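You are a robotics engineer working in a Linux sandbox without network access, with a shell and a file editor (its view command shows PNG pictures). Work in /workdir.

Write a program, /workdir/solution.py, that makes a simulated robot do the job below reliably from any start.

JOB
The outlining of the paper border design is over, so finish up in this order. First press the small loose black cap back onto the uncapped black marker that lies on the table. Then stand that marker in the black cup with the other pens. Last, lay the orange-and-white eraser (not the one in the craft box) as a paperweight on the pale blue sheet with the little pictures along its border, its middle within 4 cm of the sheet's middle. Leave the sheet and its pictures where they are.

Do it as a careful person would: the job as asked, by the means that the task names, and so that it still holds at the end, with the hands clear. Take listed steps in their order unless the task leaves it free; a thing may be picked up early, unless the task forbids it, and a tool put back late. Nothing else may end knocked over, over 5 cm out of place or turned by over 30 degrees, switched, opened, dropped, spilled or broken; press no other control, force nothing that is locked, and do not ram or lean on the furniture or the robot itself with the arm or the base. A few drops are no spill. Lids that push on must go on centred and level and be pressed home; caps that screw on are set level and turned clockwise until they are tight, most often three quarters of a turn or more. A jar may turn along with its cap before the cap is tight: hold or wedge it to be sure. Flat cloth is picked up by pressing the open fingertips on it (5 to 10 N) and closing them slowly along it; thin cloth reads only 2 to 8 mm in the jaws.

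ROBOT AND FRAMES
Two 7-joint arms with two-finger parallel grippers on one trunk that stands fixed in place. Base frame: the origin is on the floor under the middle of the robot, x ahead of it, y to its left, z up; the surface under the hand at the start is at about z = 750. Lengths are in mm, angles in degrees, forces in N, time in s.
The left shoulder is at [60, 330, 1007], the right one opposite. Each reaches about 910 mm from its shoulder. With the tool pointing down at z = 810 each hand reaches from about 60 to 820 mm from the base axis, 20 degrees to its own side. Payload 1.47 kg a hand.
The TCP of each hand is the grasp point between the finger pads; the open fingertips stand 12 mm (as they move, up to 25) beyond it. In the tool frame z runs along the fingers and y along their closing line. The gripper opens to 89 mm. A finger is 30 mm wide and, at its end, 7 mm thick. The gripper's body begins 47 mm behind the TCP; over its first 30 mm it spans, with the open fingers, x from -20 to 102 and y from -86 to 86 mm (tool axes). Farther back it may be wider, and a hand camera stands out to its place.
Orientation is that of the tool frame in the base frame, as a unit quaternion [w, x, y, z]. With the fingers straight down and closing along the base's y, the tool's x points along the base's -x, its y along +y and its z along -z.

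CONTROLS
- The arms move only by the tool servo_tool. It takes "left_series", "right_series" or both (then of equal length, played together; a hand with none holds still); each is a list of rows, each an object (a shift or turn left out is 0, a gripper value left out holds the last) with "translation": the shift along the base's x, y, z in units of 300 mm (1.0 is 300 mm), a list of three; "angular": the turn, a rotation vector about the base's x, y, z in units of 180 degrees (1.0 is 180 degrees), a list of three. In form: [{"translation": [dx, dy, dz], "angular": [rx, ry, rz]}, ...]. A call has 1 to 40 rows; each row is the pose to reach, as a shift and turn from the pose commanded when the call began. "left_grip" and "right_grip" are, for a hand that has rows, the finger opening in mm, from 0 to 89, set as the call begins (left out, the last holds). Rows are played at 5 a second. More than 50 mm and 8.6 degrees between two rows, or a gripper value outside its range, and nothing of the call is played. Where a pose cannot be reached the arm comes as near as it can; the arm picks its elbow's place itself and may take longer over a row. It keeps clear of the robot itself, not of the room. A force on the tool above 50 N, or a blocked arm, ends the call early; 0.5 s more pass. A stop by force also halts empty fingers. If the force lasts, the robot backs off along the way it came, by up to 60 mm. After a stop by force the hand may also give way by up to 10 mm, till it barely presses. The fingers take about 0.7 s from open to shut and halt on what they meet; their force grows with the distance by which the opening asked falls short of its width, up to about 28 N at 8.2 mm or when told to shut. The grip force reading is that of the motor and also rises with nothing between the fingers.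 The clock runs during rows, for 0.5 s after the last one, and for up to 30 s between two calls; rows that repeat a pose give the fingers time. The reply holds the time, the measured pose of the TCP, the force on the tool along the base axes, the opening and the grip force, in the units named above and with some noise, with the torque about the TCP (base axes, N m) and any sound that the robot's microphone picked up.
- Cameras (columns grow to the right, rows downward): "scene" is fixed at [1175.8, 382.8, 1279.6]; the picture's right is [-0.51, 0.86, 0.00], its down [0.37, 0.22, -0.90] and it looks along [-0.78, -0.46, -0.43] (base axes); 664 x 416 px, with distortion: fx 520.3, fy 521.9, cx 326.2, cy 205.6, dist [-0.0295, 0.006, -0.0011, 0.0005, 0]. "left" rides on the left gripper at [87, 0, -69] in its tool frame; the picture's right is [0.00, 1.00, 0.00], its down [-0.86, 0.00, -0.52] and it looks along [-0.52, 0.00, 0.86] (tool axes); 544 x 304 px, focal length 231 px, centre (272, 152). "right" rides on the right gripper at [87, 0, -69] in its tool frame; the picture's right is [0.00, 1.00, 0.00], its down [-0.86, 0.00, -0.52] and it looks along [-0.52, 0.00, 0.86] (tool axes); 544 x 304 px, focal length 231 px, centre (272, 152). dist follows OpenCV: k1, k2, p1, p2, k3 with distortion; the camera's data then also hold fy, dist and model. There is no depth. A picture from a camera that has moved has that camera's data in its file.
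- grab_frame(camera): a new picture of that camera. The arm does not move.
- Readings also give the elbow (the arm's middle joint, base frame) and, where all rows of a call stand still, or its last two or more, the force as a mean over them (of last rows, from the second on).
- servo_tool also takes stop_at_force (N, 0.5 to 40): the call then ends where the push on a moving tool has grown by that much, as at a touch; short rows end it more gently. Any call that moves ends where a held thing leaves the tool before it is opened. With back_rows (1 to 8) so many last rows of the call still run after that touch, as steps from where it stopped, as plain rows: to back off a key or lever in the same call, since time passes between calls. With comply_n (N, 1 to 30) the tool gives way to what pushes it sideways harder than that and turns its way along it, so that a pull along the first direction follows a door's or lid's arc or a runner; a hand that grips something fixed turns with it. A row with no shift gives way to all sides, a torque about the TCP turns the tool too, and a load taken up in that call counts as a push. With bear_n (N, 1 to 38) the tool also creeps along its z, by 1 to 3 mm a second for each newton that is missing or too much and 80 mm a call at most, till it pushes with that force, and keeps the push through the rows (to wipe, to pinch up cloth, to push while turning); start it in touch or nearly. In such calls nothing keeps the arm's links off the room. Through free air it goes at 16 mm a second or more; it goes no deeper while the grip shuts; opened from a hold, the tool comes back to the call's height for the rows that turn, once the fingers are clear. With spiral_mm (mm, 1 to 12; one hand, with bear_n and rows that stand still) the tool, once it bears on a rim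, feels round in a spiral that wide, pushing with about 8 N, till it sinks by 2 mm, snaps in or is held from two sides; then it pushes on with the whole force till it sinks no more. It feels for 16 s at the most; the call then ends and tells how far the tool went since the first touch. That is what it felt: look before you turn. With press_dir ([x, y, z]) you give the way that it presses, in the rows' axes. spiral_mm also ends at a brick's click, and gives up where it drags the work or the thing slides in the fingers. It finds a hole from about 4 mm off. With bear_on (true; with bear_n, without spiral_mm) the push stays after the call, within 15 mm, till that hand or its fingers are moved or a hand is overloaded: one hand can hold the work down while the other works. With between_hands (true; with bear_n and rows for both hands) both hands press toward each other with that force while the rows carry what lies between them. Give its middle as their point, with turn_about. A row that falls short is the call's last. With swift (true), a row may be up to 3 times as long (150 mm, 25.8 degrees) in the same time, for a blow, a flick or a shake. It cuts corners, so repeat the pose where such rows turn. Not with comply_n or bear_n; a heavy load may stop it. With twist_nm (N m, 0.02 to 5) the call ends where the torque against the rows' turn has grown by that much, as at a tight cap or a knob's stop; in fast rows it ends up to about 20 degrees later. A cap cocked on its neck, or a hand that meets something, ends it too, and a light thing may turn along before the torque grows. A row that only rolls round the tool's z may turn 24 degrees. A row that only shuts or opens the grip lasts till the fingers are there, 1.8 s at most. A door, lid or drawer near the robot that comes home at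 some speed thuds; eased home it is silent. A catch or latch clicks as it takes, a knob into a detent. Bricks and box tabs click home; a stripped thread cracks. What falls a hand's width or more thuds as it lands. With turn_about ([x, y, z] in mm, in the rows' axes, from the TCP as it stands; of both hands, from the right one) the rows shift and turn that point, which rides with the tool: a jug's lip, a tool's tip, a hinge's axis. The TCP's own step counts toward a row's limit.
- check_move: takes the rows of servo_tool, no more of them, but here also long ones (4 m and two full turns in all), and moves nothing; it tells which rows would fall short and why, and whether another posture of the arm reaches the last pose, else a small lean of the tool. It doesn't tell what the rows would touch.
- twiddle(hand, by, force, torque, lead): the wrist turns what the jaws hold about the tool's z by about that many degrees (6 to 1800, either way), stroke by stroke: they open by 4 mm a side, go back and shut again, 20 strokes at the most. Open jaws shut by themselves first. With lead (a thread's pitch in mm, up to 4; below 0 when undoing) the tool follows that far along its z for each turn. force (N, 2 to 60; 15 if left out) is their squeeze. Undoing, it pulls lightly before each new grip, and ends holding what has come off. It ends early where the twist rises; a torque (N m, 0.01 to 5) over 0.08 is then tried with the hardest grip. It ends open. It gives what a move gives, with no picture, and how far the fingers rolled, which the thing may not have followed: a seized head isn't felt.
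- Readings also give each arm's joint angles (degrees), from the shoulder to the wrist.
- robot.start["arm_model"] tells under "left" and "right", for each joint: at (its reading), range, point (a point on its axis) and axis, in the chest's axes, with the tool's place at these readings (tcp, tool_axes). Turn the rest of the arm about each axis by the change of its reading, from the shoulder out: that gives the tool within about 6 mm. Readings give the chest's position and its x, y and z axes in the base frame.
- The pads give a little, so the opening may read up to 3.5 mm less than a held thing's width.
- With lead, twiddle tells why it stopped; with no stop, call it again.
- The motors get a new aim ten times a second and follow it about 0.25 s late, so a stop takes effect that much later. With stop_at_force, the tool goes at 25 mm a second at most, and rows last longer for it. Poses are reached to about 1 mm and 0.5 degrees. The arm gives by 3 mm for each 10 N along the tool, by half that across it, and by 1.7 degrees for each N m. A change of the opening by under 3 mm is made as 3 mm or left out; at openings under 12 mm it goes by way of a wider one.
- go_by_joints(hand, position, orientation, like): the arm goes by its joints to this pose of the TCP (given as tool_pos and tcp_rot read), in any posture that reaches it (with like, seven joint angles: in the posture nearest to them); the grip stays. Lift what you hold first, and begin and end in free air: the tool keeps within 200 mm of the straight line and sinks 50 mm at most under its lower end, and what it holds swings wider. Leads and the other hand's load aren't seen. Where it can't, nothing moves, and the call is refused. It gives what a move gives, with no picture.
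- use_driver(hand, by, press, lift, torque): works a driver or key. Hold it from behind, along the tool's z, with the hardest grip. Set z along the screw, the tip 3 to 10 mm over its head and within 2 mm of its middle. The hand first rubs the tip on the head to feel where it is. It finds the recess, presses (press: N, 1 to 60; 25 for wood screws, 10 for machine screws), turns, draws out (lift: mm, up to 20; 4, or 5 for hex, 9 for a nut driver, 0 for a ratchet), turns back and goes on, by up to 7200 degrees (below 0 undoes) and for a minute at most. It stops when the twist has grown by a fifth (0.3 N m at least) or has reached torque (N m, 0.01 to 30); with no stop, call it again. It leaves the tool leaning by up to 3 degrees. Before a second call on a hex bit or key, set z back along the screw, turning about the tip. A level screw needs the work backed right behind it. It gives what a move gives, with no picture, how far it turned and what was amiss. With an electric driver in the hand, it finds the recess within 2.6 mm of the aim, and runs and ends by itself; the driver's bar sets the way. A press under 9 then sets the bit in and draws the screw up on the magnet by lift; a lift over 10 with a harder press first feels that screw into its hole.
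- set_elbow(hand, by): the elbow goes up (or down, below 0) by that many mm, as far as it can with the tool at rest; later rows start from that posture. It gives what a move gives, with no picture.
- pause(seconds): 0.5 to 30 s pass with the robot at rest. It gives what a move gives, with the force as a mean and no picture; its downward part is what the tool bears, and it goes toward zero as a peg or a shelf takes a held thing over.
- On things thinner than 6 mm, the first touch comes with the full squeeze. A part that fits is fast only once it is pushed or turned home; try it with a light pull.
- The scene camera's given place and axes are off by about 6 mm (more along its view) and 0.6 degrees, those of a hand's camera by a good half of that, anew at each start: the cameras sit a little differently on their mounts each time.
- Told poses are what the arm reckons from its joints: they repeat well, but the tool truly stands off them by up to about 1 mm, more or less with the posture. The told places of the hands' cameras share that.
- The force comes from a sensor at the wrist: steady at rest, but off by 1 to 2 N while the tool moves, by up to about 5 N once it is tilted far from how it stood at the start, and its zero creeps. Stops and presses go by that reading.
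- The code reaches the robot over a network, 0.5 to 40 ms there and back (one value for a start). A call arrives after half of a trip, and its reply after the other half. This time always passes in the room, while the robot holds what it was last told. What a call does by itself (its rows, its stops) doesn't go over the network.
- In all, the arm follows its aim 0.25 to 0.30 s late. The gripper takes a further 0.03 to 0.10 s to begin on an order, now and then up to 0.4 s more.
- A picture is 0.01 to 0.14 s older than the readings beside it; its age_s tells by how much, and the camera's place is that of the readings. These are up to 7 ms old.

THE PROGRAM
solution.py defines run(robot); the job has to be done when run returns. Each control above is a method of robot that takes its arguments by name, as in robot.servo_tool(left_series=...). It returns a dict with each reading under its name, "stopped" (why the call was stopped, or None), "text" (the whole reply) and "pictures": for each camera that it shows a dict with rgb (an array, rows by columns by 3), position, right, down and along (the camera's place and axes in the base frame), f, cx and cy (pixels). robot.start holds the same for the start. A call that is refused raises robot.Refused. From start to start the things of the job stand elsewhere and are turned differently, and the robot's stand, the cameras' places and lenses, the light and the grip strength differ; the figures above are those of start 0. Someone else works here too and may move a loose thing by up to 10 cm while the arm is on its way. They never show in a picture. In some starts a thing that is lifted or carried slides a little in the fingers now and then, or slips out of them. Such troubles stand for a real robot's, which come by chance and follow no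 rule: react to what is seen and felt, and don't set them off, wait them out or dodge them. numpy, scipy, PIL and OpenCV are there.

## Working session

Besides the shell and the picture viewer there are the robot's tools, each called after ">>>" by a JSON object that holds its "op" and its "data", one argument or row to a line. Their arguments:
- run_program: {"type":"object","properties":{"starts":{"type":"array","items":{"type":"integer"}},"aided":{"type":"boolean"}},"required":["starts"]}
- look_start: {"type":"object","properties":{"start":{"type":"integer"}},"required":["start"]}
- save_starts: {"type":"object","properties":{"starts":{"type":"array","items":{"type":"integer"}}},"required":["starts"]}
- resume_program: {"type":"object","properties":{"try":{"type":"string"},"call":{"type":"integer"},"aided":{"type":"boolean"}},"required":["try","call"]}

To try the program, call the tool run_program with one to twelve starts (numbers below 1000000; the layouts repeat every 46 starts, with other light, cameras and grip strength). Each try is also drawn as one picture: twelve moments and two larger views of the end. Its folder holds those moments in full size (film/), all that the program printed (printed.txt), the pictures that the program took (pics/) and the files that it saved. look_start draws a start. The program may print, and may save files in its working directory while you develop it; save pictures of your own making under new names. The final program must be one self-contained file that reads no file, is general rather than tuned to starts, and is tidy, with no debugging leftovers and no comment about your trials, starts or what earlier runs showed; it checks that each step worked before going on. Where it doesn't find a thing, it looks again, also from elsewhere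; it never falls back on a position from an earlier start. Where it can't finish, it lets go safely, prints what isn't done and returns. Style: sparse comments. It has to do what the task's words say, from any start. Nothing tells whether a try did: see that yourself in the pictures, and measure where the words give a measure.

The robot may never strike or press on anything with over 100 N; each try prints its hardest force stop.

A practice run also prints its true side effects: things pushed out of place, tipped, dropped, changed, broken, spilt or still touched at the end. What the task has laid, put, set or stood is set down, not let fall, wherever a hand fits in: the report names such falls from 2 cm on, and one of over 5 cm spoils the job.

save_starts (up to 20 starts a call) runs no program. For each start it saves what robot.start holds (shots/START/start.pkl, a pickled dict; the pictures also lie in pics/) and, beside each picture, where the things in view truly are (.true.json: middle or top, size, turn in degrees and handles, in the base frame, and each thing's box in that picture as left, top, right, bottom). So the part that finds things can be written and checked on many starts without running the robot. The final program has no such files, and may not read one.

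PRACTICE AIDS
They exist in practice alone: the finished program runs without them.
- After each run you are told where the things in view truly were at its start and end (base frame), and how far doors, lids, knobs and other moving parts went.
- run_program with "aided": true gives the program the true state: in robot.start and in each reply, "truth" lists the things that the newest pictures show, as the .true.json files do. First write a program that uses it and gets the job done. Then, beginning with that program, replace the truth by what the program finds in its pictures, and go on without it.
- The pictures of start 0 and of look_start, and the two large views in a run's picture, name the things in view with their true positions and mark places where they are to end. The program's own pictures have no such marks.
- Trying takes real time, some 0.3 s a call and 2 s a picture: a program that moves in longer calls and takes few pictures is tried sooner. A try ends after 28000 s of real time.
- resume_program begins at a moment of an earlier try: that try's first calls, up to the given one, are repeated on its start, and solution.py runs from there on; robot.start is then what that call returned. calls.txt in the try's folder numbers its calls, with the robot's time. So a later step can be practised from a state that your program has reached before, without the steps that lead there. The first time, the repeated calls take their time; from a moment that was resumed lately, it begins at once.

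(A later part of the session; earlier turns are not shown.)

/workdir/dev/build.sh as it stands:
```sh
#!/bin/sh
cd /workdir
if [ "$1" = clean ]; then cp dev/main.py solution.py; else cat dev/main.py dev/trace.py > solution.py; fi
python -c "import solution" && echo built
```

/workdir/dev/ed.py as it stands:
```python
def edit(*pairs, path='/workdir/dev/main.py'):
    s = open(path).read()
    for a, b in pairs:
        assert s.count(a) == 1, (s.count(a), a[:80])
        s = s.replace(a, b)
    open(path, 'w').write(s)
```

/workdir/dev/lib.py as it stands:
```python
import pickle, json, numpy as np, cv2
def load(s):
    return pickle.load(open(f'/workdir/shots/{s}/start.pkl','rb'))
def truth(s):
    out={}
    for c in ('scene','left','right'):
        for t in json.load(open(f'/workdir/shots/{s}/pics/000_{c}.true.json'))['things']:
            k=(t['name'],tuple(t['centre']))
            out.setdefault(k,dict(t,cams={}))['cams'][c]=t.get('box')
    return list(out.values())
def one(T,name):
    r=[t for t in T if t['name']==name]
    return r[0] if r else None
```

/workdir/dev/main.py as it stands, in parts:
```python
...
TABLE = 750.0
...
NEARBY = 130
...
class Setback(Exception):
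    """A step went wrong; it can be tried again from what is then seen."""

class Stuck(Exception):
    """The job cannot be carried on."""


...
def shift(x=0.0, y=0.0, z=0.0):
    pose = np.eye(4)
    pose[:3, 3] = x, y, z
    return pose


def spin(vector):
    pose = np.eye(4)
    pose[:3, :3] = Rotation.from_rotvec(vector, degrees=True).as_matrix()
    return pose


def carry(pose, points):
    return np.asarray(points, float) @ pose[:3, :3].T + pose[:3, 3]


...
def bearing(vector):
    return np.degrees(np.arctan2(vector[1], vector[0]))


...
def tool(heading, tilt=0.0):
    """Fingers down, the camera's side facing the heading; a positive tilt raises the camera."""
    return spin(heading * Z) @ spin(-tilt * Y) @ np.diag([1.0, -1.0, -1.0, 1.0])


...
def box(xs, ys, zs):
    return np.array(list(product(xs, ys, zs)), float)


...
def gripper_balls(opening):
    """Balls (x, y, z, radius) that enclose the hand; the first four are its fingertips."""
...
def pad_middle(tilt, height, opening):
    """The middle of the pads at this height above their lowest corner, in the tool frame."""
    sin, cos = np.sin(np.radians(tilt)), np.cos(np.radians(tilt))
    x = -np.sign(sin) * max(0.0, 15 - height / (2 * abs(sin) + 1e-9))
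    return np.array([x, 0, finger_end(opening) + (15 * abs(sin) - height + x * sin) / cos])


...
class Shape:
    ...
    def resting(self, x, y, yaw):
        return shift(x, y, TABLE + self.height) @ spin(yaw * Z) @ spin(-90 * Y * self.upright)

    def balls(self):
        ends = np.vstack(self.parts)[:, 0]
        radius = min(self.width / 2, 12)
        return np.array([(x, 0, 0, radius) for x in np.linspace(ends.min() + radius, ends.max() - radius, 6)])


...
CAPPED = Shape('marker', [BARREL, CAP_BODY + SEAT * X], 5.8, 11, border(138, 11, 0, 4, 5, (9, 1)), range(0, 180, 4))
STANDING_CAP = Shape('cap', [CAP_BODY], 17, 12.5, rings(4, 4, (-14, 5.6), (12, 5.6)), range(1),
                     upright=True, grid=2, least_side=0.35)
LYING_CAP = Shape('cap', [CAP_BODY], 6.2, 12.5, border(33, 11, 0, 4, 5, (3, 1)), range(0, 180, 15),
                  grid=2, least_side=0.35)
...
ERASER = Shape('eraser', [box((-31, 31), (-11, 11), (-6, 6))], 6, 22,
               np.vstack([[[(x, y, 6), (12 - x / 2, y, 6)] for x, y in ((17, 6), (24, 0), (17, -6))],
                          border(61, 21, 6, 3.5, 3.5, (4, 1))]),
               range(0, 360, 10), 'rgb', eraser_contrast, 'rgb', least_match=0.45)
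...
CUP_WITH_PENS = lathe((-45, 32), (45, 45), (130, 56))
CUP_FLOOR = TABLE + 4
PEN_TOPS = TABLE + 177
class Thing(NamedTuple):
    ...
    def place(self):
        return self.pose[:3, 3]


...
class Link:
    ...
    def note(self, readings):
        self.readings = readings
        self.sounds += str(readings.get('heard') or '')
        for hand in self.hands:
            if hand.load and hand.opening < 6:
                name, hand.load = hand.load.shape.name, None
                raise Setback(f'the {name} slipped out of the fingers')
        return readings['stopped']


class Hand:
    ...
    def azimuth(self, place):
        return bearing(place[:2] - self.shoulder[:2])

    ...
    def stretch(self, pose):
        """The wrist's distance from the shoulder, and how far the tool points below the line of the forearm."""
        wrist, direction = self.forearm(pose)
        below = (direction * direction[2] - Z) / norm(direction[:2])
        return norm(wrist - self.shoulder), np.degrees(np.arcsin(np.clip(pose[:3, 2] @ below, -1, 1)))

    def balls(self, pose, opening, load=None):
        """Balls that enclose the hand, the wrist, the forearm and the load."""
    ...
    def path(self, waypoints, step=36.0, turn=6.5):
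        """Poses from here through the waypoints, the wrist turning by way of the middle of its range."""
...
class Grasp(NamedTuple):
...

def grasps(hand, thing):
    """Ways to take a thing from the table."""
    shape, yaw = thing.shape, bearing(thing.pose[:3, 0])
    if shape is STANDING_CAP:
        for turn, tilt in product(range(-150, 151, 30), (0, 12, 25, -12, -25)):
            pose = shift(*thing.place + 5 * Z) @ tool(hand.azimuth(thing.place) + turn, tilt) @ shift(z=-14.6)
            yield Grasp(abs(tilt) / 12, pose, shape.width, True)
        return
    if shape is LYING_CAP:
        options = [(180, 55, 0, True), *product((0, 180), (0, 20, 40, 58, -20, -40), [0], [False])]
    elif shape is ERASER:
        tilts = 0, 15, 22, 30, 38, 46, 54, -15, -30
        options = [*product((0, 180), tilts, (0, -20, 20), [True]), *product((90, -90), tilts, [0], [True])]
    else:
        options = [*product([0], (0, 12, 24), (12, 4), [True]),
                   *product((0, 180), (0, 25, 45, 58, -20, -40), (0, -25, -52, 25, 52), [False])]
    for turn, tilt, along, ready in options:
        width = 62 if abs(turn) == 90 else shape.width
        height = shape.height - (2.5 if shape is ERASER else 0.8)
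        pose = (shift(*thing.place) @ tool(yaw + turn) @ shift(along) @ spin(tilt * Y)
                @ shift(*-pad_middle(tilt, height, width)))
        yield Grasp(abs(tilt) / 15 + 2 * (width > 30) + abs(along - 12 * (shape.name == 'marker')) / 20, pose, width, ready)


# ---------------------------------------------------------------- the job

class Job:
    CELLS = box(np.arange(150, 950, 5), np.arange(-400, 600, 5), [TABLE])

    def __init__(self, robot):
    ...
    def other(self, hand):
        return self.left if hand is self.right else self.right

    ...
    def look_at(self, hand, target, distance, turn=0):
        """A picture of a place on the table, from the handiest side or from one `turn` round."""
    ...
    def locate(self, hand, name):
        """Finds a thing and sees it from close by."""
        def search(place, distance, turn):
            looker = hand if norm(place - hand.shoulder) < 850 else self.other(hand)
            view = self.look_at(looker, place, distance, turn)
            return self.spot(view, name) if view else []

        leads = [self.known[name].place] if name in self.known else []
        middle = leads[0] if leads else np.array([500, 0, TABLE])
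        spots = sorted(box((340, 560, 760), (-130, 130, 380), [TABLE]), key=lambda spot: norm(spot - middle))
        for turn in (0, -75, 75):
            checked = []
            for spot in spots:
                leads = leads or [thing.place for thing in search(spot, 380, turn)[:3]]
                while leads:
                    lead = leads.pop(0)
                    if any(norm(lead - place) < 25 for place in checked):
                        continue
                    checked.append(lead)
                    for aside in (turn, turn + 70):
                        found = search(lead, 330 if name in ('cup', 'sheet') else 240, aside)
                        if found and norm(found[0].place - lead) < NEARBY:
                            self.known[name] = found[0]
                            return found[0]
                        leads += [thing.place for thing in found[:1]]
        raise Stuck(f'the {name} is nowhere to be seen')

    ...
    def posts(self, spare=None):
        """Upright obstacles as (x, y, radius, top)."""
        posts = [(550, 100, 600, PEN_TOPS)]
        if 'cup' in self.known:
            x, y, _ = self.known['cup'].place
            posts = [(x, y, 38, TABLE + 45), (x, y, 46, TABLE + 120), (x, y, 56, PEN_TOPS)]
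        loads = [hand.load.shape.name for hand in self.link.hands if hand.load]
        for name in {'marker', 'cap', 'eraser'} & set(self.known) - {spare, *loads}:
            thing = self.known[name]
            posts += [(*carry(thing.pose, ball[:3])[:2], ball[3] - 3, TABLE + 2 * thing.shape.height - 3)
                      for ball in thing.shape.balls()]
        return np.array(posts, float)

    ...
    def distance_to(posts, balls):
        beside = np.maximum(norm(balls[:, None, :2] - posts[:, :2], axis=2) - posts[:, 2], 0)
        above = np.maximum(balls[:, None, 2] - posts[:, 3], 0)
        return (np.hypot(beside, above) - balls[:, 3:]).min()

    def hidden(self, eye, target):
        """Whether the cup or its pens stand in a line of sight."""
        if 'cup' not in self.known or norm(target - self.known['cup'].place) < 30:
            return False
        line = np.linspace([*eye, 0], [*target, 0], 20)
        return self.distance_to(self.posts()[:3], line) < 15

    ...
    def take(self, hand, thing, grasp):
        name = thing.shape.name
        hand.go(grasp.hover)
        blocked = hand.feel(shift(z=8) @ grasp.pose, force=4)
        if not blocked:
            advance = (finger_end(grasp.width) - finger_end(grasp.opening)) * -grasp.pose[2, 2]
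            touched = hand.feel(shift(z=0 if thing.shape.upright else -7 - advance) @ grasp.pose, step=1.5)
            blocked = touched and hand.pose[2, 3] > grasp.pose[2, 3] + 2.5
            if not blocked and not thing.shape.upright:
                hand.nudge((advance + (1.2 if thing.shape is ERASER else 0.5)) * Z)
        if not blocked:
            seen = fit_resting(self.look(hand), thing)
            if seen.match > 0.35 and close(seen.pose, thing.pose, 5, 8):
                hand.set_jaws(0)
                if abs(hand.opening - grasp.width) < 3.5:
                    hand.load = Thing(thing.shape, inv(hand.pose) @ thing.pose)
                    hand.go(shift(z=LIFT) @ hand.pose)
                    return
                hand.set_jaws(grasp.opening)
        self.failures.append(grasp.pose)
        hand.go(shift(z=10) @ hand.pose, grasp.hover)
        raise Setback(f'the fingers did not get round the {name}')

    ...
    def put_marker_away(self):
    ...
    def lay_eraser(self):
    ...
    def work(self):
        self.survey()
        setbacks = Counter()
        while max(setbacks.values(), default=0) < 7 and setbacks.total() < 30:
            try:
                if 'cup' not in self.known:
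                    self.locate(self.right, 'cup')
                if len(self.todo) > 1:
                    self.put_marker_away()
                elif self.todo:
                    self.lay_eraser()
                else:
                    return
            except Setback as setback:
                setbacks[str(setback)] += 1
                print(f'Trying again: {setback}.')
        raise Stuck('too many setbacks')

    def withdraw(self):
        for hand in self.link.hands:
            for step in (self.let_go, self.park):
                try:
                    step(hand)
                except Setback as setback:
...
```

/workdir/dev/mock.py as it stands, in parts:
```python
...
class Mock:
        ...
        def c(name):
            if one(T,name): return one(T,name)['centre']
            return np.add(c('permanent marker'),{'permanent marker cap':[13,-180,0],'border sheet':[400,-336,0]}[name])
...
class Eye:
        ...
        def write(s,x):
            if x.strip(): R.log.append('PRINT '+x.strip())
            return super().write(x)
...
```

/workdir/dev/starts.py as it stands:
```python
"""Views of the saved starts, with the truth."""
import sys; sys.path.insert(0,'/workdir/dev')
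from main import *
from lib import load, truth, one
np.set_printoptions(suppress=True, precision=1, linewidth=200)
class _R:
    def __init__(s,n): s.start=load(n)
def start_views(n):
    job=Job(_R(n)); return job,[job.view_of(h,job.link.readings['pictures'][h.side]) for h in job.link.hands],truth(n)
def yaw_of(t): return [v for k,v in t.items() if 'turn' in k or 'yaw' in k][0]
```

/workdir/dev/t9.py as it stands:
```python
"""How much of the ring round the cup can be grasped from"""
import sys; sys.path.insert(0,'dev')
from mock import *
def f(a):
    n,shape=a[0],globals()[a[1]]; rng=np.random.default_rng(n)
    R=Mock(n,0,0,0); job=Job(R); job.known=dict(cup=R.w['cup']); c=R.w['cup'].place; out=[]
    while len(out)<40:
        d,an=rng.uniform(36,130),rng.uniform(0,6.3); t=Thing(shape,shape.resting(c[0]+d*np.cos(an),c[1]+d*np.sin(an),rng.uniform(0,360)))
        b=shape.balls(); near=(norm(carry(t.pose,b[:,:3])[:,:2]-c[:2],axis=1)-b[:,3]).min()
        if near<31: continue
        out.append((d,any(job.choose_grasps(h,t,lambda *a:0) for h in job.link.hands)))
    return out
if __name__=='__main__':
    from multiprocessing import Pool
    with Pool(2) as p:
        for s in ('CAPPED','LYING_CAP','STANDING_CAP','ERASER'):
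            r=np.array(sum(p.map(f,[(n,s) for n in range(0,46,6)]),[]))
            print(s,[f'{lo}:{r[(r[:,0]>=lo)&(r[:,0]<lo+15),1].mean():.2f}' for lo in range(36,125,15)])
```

```bash
cd /workdir && python3 - <<'E'
import sys,re; sys.path.insert(0,'dev')
from ed import edit
s=open('dev/main.py').read()
a=s.index("        def search(place, distance, turn):"); b=s.index("        raise Stuck(f'the {name} is nowhere to be seen')")
s=s[:a]+'''        def search(place, distance, turn):
            view = self.look_at(hand, place, distance, turn) or self.look_at(self.other(hand), place, distance, turn)
            return self.spot(view, name) if view else []

        def leads(turn):
            last = self.known[name].place if name in self.known else np.array([500, 0, TABLE])
            yield last
            for spot in sorted(box((340, 560, 760), (-130, 130, 380), [TABLE]), key=lambda spot: norm(spot - last)):
                yield from (thing.place for thing in search(spot, 380, turn)[:3])

        for turn in (0, -75, 75):
            checked = []
            for lead in leads(turn):
                if any(norm(lead - place) < 25 for place in checked):
                    continue
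                checked.append(lead)
                for aside in (turn, turn + 70):
                    found = search(lead, 330 if name in ('cup', 'sheet') else 240, aside)
                    if found and norm(found[0].place - lead) < NEARBY:
                        self.known[name] = found[0]
                        return found[0]
'''+s[b:]
open('dev/main.py','w').write(s)
edit(
("""class Stuck(Exception):""","""class Slip(Setback):
    def __init__(self, thing):
        super().__init__(f'the {thing.shape.name} slipped out of the fingers')
        self.thing = thing


class Stuck(Exception):"""),
("""                name, hand.load = hand.load.shape.name, None
                raise Setback(f'the {name} slipped out of the fingers')
""","""                thing, hand.load = hand.held, None
                raise Slip(thing)
"""),
("""            try:
                if 'cup' not in self.known:
                    self.locate(self.right, 'cup')
                if len(self.todo) > 1:
                    self.put_marker_away()
                elif self.todo:
                    self.lay_eraser()
                else:
                    return
            except Setback as setback:
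                setbacks[str(setback)] += 1
                print(f'Trying again: {setback}.')
""","""            try:
                if 'cup' not in self.known:
                    self.locate(self.right, 'cup')
                if len(self.todo) > 1:
                    self.put_marker_away()
                elif self.todo:
                    self.lay_eraser()
                else:
                    return
            except Setback as setback:
                print(f'Trying again: {setback}.')
                setbacks[str(setback)] += 1
                if isinstance(setback, Slip):
                    shape = setback.thing.shape
                    self.known[shape.name] = Thing(shape, shape.resting(*setback.thing.place[:2], 0))
                elif setbacks[str(setback)] in (3, 5):
                    self.withdraw()
"""),
)
E
python3 dev/t6.py; python3 dev/t9.py
```

```text
eraser visible 99 t 3.012317446000001 errs [3. 5. 8.]
 missed [(9, 'R')]
 wrong first [(34, 'R', 0, [550, 613]), (50, 'L', 0, [544]), (50, 'R', 0, [749]), (55, 'R', 1, [531]), (56, 'R', 0, [577])]
 false later [(2, 'R', [2, 330, 509]), (11, 'L', [2, 2, 28, 495, 590, 479]), (17, 'L', [1, 2, 378]), (20, 'L', [6, 414]), (24, 'R', [8, 470]), (27, 'R', [3, 635]), (35, 'R', [2, 490, 3]), (56, 'L', [4, 3, 501, 502]), (59, 'R', [3, 284])]
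sheet visible 54 t 2.532307979999999 errs [ 4.  7. 17.]
 missed [(53, 'R')]
 wrong first [(5, 'R', 1, [50, 6, 6, 6, 6]), (6, 'L', 0, [176]), (20, 'L', 0, [35, 10]), (26, 'L', 0, [174, 174]), (32, 'L', 0, [33]), (41, 'L', 0, [174]), (46, 'L', 0, [171, 4, 4, 130]), (53, 'L', 0, [174])]
 false later [(0, 'L', [3, 171]), (7, 'R', [5, 5, 5, 68]), (9, 'R', [5, 5, 5, 5, 39, 48]), (10, 'R', [4, 4, 4, 47, 73]), (12, 'R', [7, 48, 7]), (13, 'L', [4, 4, 4, 41]), (13, 'R', [2, 2, 45]), (16, 'R', [7, 7, 7, 8, 51]), (18, 'R', [5, 5, 51]), (19, 'R', [5, 6, 6, 24, 59, 43]), (21, 'L', [2, 2, 34, 71]), (21, 'R', [1, 1, 1, 51])]
CAPPED ['36:0.16', '51:0.48', '66:0.85', '81:0.91', '96:0.99', '111:0.96']
LYING_CAP ['36:0.00', '51:0.00', '66:0.02', '81:0.49', '96:0.71', '111:0.92']
STANDING_CAP ['36:0.00', '51:0.00', '66:0.26', '81:0.96', '96:0.98', '111:0.98']
ERASER ['36:0.00', '51:0.13', '66:0.40', '81:0.81', '96:0.94', '111:0.97']
```

```bash
cd /workdir && python3 - <<'E'
import sys,re; sys.path.insert(0,'dev')
from ed import edit
s=open('dev/main.py').read()
a=s.index("def grasps(hand, thing):"); b=s.index("# ---------------------------------------------------------------- the job")
s=s[:a]+'''def grasps(hand, thing):
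    """Ways to take a thing from the table."""
    shape, yaw = thing.shape, bearing(thing.pose[:3, 0])
    if shape is STANDING_CAP:
        for turn, tilt in product(range(-150, 151, 30), (0, 12, 25, -12, -25, 42, 56, -38)):
            pose = shift(*thing.place + 5 * Z) @ tool(hand.azimuth(thing.place) + turn, tilt) @ shift(z=-14.6)
            yield Grasp(abs(tilt) / 12, pose, shape.width, tilt in range(-25, 57))
        return
    tilts, steep = (0, 15, 22, 30, 38, 46, 54, -15, -30), (30, 45, 59, -38)
    if shape is LYING_CAP:
        ready = [(180, 55, 0)]
        others = [*product((0, 180), tilts, [0]), *product(range(0, 360, 30), steep, (0, -8))]
    elif shape is ERASER:
        ready = [*product((0, 180), tilts, (0, -20, 20)), *product((90, -90), tilts, [0])]
        others = list(product(range(0, 360, 30), steep, (0, -10)))
    else:
        ready = list(product([0], (0, 12, 24), (12, 4)))
        stations = [0, -25, 25, -45, -59] + [45, 63] * (shape is CAPPED)
        others = [(turn, tilt, -x if turn else x) for turn, tilt, x in product((0, 180), (0, -20, *steep), stations)]
    for turn, tilt, along in ready + others:
        width = max(shape.width, np.ptp(carry(spin(turn * Z), np.vstack(shape.parts))[:, 1]))
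        height = shape.height - (2.5 if shape is ERASER else 0.8)
        pose = (shift(*thing.place) @ tool(yaw + turn) @ shift(along) @ spin(tilt * Y)
                @ shift(*-pad_middle(tilt, height, width)))
        cost = abs(tilt) / 15 + abs(along - 12 * (shape.name == 'marker')) / 20 + 2 * bool(turn % 180) + 3 * bool(turn % 90)
        yield Grasp(cost, pose, width, (turn, tilt, along) in ready)


'''+s[b:]
open('dev/main.py','w').write(s)
edit(("""posts = [(x, y, 38, TABLE + 45), (x, y, 46, TABLE + 120), (x, y, 56, PEN_TOPS)]""",
"""posts = [(x, y, radius, TABLE + top) for radius, top in CUP_STEPS]"""),
("""CUP_FLOOR = ""","""CUP_STEPS = (33, 18), (38, 50), (46, 120), (56, 177)  # radius and height
CUP_FLOOR = """),
("self.posts()[:3], line","self.posts()[:len(CUP_STEPS)], line"),
)
E
sed -i 's/self.posts()\[:3\]/self.posts()[:4]/' dev/mock.py; python3 dev/t9.py
```

```text
CAPPED ['36:0.36', '51:0.70', '66:0.87', '81:0.96', '96:0.99', '111:0.96']
LYING_CAP ['36:0.00', '51:0.04', '66:0.77', '81:0.96', '96:1.00', '111:0.98']
STANDING_CAP ['36:0.00', '51:0.00', '66:0.40', '81:0.98', '96:1.00', '111:1.00']
ERASER ['36:0.18', '51:0.54', '66:0.82', '81:0.86', '96:1.00', '111:0.98']
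```

```bash
cd /workdir && python3 - <<'E'
import sys; sys.path.insert(0,'dev')
from ed import edit
edit(("tilt in range(-25, 57))","abs(tilt) < 30)"))
from mock import *
R=Mock(33,0,0,0); job=Job(R); job.known=dict(cup=R.w['cup']); c=R.w['cup'].place; posts=job.posts()
np.set_printoptions(precision=0)
for d in (38,50):
  for tilt in (45,59,63,-38,-42):
    for op in (34,56):
        p=np.array([c[0]-d-8,c[1],756.2])
        pose=shift(*p)@tool(0)@spin(tilt*Y)@shift(*-pad_middle(tilt,5.4,op-22))
        B=job.right.balls(pose,op); g=[Job.distance_to(posts,b[None]) for b in B]; i=np.argsort(g)[:3]
        h=B[6:23,2]-B[6:23,3]-TABLE-8
        print(d,tilt,op,[(k,round(g[k])) for k in i.tolist()],'table',h.argmin()+6,round(h.min()),np.round(job.right.stretch(pose)))
print(np.array([(i,*b) for i,b in enumerate(gripper_balls(34))]))
E
```

```text
38 45 34 [(16, -22), (5, -11), (4, -11)] table 6 22 [372.  -5.]
38 45 56 [(16, -22), (0, -8), (1, -8)] table 6 22 [372.  -5.]
38 59 34 [(0, -8), (1, -8), (2, -8)] table 15 9 [362. -14.]
38 59 56 [(0, -8), (1, -8), (2, -6)] table 15 9 [363. -14.]
38 63 34 [(0, -8), (1, -8), (2, -8)] table 15 1 [361. -16.]
38 63 56 [(0, -8), (1, -8), (2, -7)] table 15 1 [362. -16.]
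38 -38 34 [(12, -48), (11, -36), (10, -36)] table 16 4 [568.  70.]
38 -38 56 [(12, -48), (11, -36), (10, -36)] table 16 4 [568.  70.]
38 -42 34 [(12, -47), (11, -36), (10, -36)] table 16 -4 [583.  69.]
38 -42 56 [(12, -47), (11, -36), (10, -36)] table 16 -4 [583.  69.]
50 45 34 [(16, -22), (0, -8), (1, -8)] table 6 22 [365.  -5.]
50 45 56 [(16, -22), (0, -6), (1, -6)] table 6 22 [365.  -5.]
50 59 34 [(0, -8), (1, -8), (2, -2)] table 15 9 [357. -13.]
50 59 56 [(0, -3), (1, -3), (2, 4)] table 15 9 [357. -13.]
50 63 34 [(0, -8), (1, -8), (2, -3)] table 15 1 [356. -15.]
50 63 56 [(0, -3), (1, -3), (2, 4)] table 15 1 [356. -15.]
50 -38 34 [(12, -48), (11, -36), (10, -36)] table 16 4 [558.  69.]
50 -38 56 [(12, -48), (11, -36), (10, -36)] table 16 4 [558.  69.]
50 -42 34 [(12, -48), (11, -36), (10, -36)] table 16 -4 [573.  69.]
50 -42 56 [(12, -48), (11, -36), (10, -36)] table 16 -4 [573.  69.]
[[   0.    8.   21.   17.    8.]
 [   1.    8.  -21.   17.    8.]
 [   2.   -8.   21.   17.    8.]
 [   3.   -8.  -21.   17.    8.]
 [   4.    0.   23.   -4.   15.]
 [   5.    0.  -23.   -4.   15.]
 [   6.    0.   39.  -30.   20.]
 [   7.    0.  -39.  -30.   20.]
 [   8.    0.   28.  -70.   28.]
 [   9.    0.  -28.  -70.   28.]
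 [  10.    0.   20. -108.   36.]
 [  11.    0.  -20. -108.   36.]
 [  12.    0.    0. -145.   48.]
 [  13.    0.    0. -195.   46.]
 [  14.    0.    0. -247.   50.]
 [  15.  -40.    0.  -99.   26.]
 [  16.   87.    0.  -74.   22.]
 [  17.   58.    0. -105.   20.]]
```

```bash
cd /workdir && python3 - <<'E'
import sys; sys.path.insert(0,'dev')
from ed import edit
edit(("CUP_STEPS = (33, 18), (38, 50), (46, 120), (56, 177)","CUP_STEPS = (34, 32), (39, 65), (46, 120), (56, 177)"),
("*product(range(0, 360, 30), steep, (0, -8))]","*product(range(0, 360, 30), steep, (0, -7))]"),
("others = [*product((0, 180), tilts, [0]), ","others = [*product((0, 180), tilts + steep, (0, -14)), "),
("""                if abs(hand.opening - grasp.width) < 3.5:
""","""                if (grasp.width if grasp.ready else thing.shape.width) - 3.5 < hand.opening < grasp.width + 3.5:
"""))
E
python3 dev/t9.py; (python3 dev/mock.py "range(46)" "[1]" 0.0005 0.1)
```

```text
CAPPED ['36:0.36', '51:0.70', '66:0.87', '81:0.96', '96:0.99', '111:0.96']
LYING_CAP ['36:0.00', '51:0.07', '66:0.75', '81:0.94', '96:1.00', '111:0.98']
STANDING_CAP ['36:0.00', '51:0.00', '66:0.40', '81:0.98', '96:1.00', '111:1.00']
ERASER ['36:0.18', '51:0.54', '66:0.82', '81:0.86', '96:1.00', '111:0.98']
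4/104 ok off8 calls106 cpu13 carry2467 cup16 hands15 q392 q564 q7160 dev25 resets5 
13/113 ok off0 calls185 cpu20 carry2655 cup27 hands15 q3164 q573 q7157 dev265 resets13 2x marker slipped out of fingers.; 1x marker had to be moved to a better place first.
24/124 ok off0 calls108 cpu11 carry1777 cup84 hands15 q3110 q573 q7154 dev14 resets5 
46 of 46 {'q3': 164, 'q5': 87, 'q7': 174, 'dev': 265, 'short': 0, 'noroute': 0} [('marker slipped out of fingers.', 24), ('cap slipped out of fingers.', 14), ('eraser slipped out of fingers.', 8), ('cap had to be moved to a better place first.', 8), ('marker had to be moved to a better place first.', 6)]
```

```bash
cd /workdir && sh dev/build.sh && python3 dev/mock.py one 13 113 0.0005 0.1 | cut -c1-150 | head -60
```

```text
built
reset left [  81.  -27.  -47.  117.  -20.   82. -140.] [  27.  -17.   -5.  118.   -1.   79. -157.] dev 19
LAND eraser [ 652. -121.  756.] 165
travel left [400. 226. 896.] h-17 l10 True [  0. -25.  17. 155.  11.  39.  -9.]
travel left [399. 230. 841.] h0 l0 True [ -6. -11.  23. 151.   7.  39.  11.]
reset right [  65.  -31.  -25.  113.  -12.   95. -138.] [  34.  -27.   -4.  113.   -2.   94. -150.] dev 6
travel right [409.  59. 907.] h48 l10 True [ 26.   8.  22. 122.  -4.  41.   3.]
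travel left [430. 280. 870.] h-8 l0 True [-10. -11.  18. 145.   5.  45.  -4.]
travel right [400.  50. 852.] h48 l0 True [ 28.  17.  21. 117.  -8.  48.   6.]
reset right [ 28.  17.  22. 117.  -8.  48.   6.] [ 46.  16.   2. 117.  -1.  47.   1.] dev 2
travel right [ 397.   86. 1024.] h-5 l18 True [ 47.   0.   0. 112.  14.  54.  45.]
travel left [403. 156. 874.] h-95 l72 True [  -6.   11.   -1.  142.   71.   80. -153.]
LAND marker [489. -46. 756.] -162
PRINT Trying again: the marker slipped out of the fingers.
travel right [ 430. -400. 1100.] h-11 l0 True [ 24. -22. -28. 114. -10.  86.  10.]
travel left [482.  31. 896.] h1 l22 True [-73. -13. 110. 131.  -5.  28.  45.]
travel left [478. -49. 841.] h-162 l0 True [-123.  -27.  163.  104.   10.   51. -127.]
reset left [-123.  -27.  163.  104.   10.   51. -127.] [  45.   26.   -4.  104.    2.   50. -122.] dev 265
LAND marker [352.  42. 756.] 147
PRINT Trying again: the marker slipped out of the fingers.
travel left [419.  19. 897.] h-41 l10 True [ 52.  -0. -12. 132.   0.  38.   0.]
travel left [ 430.  400. 1030.] h11 l0 True [ 26. -24. -31. 126. -12.  75.  11.]
reset right [ 24. -22. -28. 114. -10.  86.  10.] [ -8. -19.  -2. 115.  -1.  85.   1.] dev 5
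travel right [342.  49. 841.] h147 l0 True [ 34.  11.  20. 126.  -5.  43. -90.]
reset right [ 34.  11.  20. 126.  -6.  43. -90.] [ 52.  11.   1. 126.  -0.  43. -93.] dev 1
travel right [412. -40. 841.] h0 l0 True [ 56.   8. -17. 130.   4.  42.  37.]
PRINT Trying again: the marker had to be moved to a better place first.
LAND eraser [ 649. -153.  756.] 67
travel right [ 430. -400. 1030.] h-11 l0 True [ 35. -26. -38. 126. -16.  76.  15.]
reset left [ 26. -24. -31. 126. -12.  75.  11.] [ -7. -20.  -3. 126.  -1.  73.   1.] dev 6
travel left [409. -50. 897.] h-47 l10 True [ 21.   8.  27. 124.  -6.  39.   4.]
travel left [412. -40. 841.] h-0 l0 True [ 28.  18.  19. 117.  -8.  46.  52.]
reset left [ 28.  18.  20. 117.  -8.  46.  52.] [ 44.  17.   2. 117.  -1.  46.  47.] dev 2
travel left [430. 280. 870.] h-8 l0 True [ 26. -11. -19. 145.  -5.  45.   4.]
reset right [ 35. -26. -38. 126. -16.  76.  15.] [ -6. -20.  -4. 126.  -2.  73.   1.] dev 10
travel right [ 397.   86. 1024.] h-5 l18 True [ 17.   0.  30. 112.  13.  54.  46.]
reset left [ 26. -11. -19. 145.  -5.  45.   4.] [  9. -10.  -1. 145.  -0.  45.   0.] dev 1
travel left [403. 156. 874.] h-95 l72 True [  13.   11.  -21.  142.   73.   83. -154.]
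reset right [ 23.  -1.  33. 123. -25.  33.  83.] [ 56.  -1.   0. 123. -26.  33.  84.] dev 0
travel right [ 496.   30. 1090.] h40 l25 True [ 51.  -2. -11. 108.  -1.  49.   0.]
travel right [ 542.   68. 1090.] h40 l25 True [ 50.  10. -12.  94.   3.  51.  -2.]
travel right [ 577.   98. 1090.] h40 l25 True [ 49.  20. -11.  81.   5.  55.  -3.]
travel right [ 578.   98. 1024.] h40 l22 True [ 49.  23. -11.  86.   6.  50.  -3.]
travel right [ 739. -121.  973.] h17 l34 True [ 32.  27. -17.  95.  15.  26. -10.]
travel right [ 622. -172.  896.] h16 l10 True [ 34.  20. -20. 107.  10.  44.  -7.]
travel right [ 642. -171.  842.] h67 l22 True [ 12.  27.  -1. 107.  31.  38. -79.]
travel right [ 788. -106.  844.] h15 l22 True [ 31.  54. -22.  67.  24.  40.  -9.]
reset right [ 31.  53. -22.  67.  23.  42.  -9.] [ 24.  52. -11.  67.  11.  40.  -3.] dev 2
travel right [ 739. -121.  973.] h17 l34 True [ 27.  27. -12.  95.  11.  25.  -7.]
travel right [ 771. -111.  896.] h17 l22 True [ 25.  44. -11.  73.  11.  42.  -6.]
reset left [   8.   11.  -25.  139.   65.   89. -153.] [ -16.   10.   -0.  139.   63.   85. -151.] dev 1
travel left [ 430.  400. 1030.] h11 l0 True [-28. -21.  14. 126.   5.  74.  -5.]
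travel right [ 430. -400. 1030.] h-11 l0 True [ 17. -22. -24. 126.  -9.  74.   8.]
PRINT Done.
13/113 ok off0 calls185 cpu20 carry2655 cup27 hands15 q3164 q573 q7157 dev265 resets13 2x marker slipped out of fingers.; 1x marker had to be moved to
```

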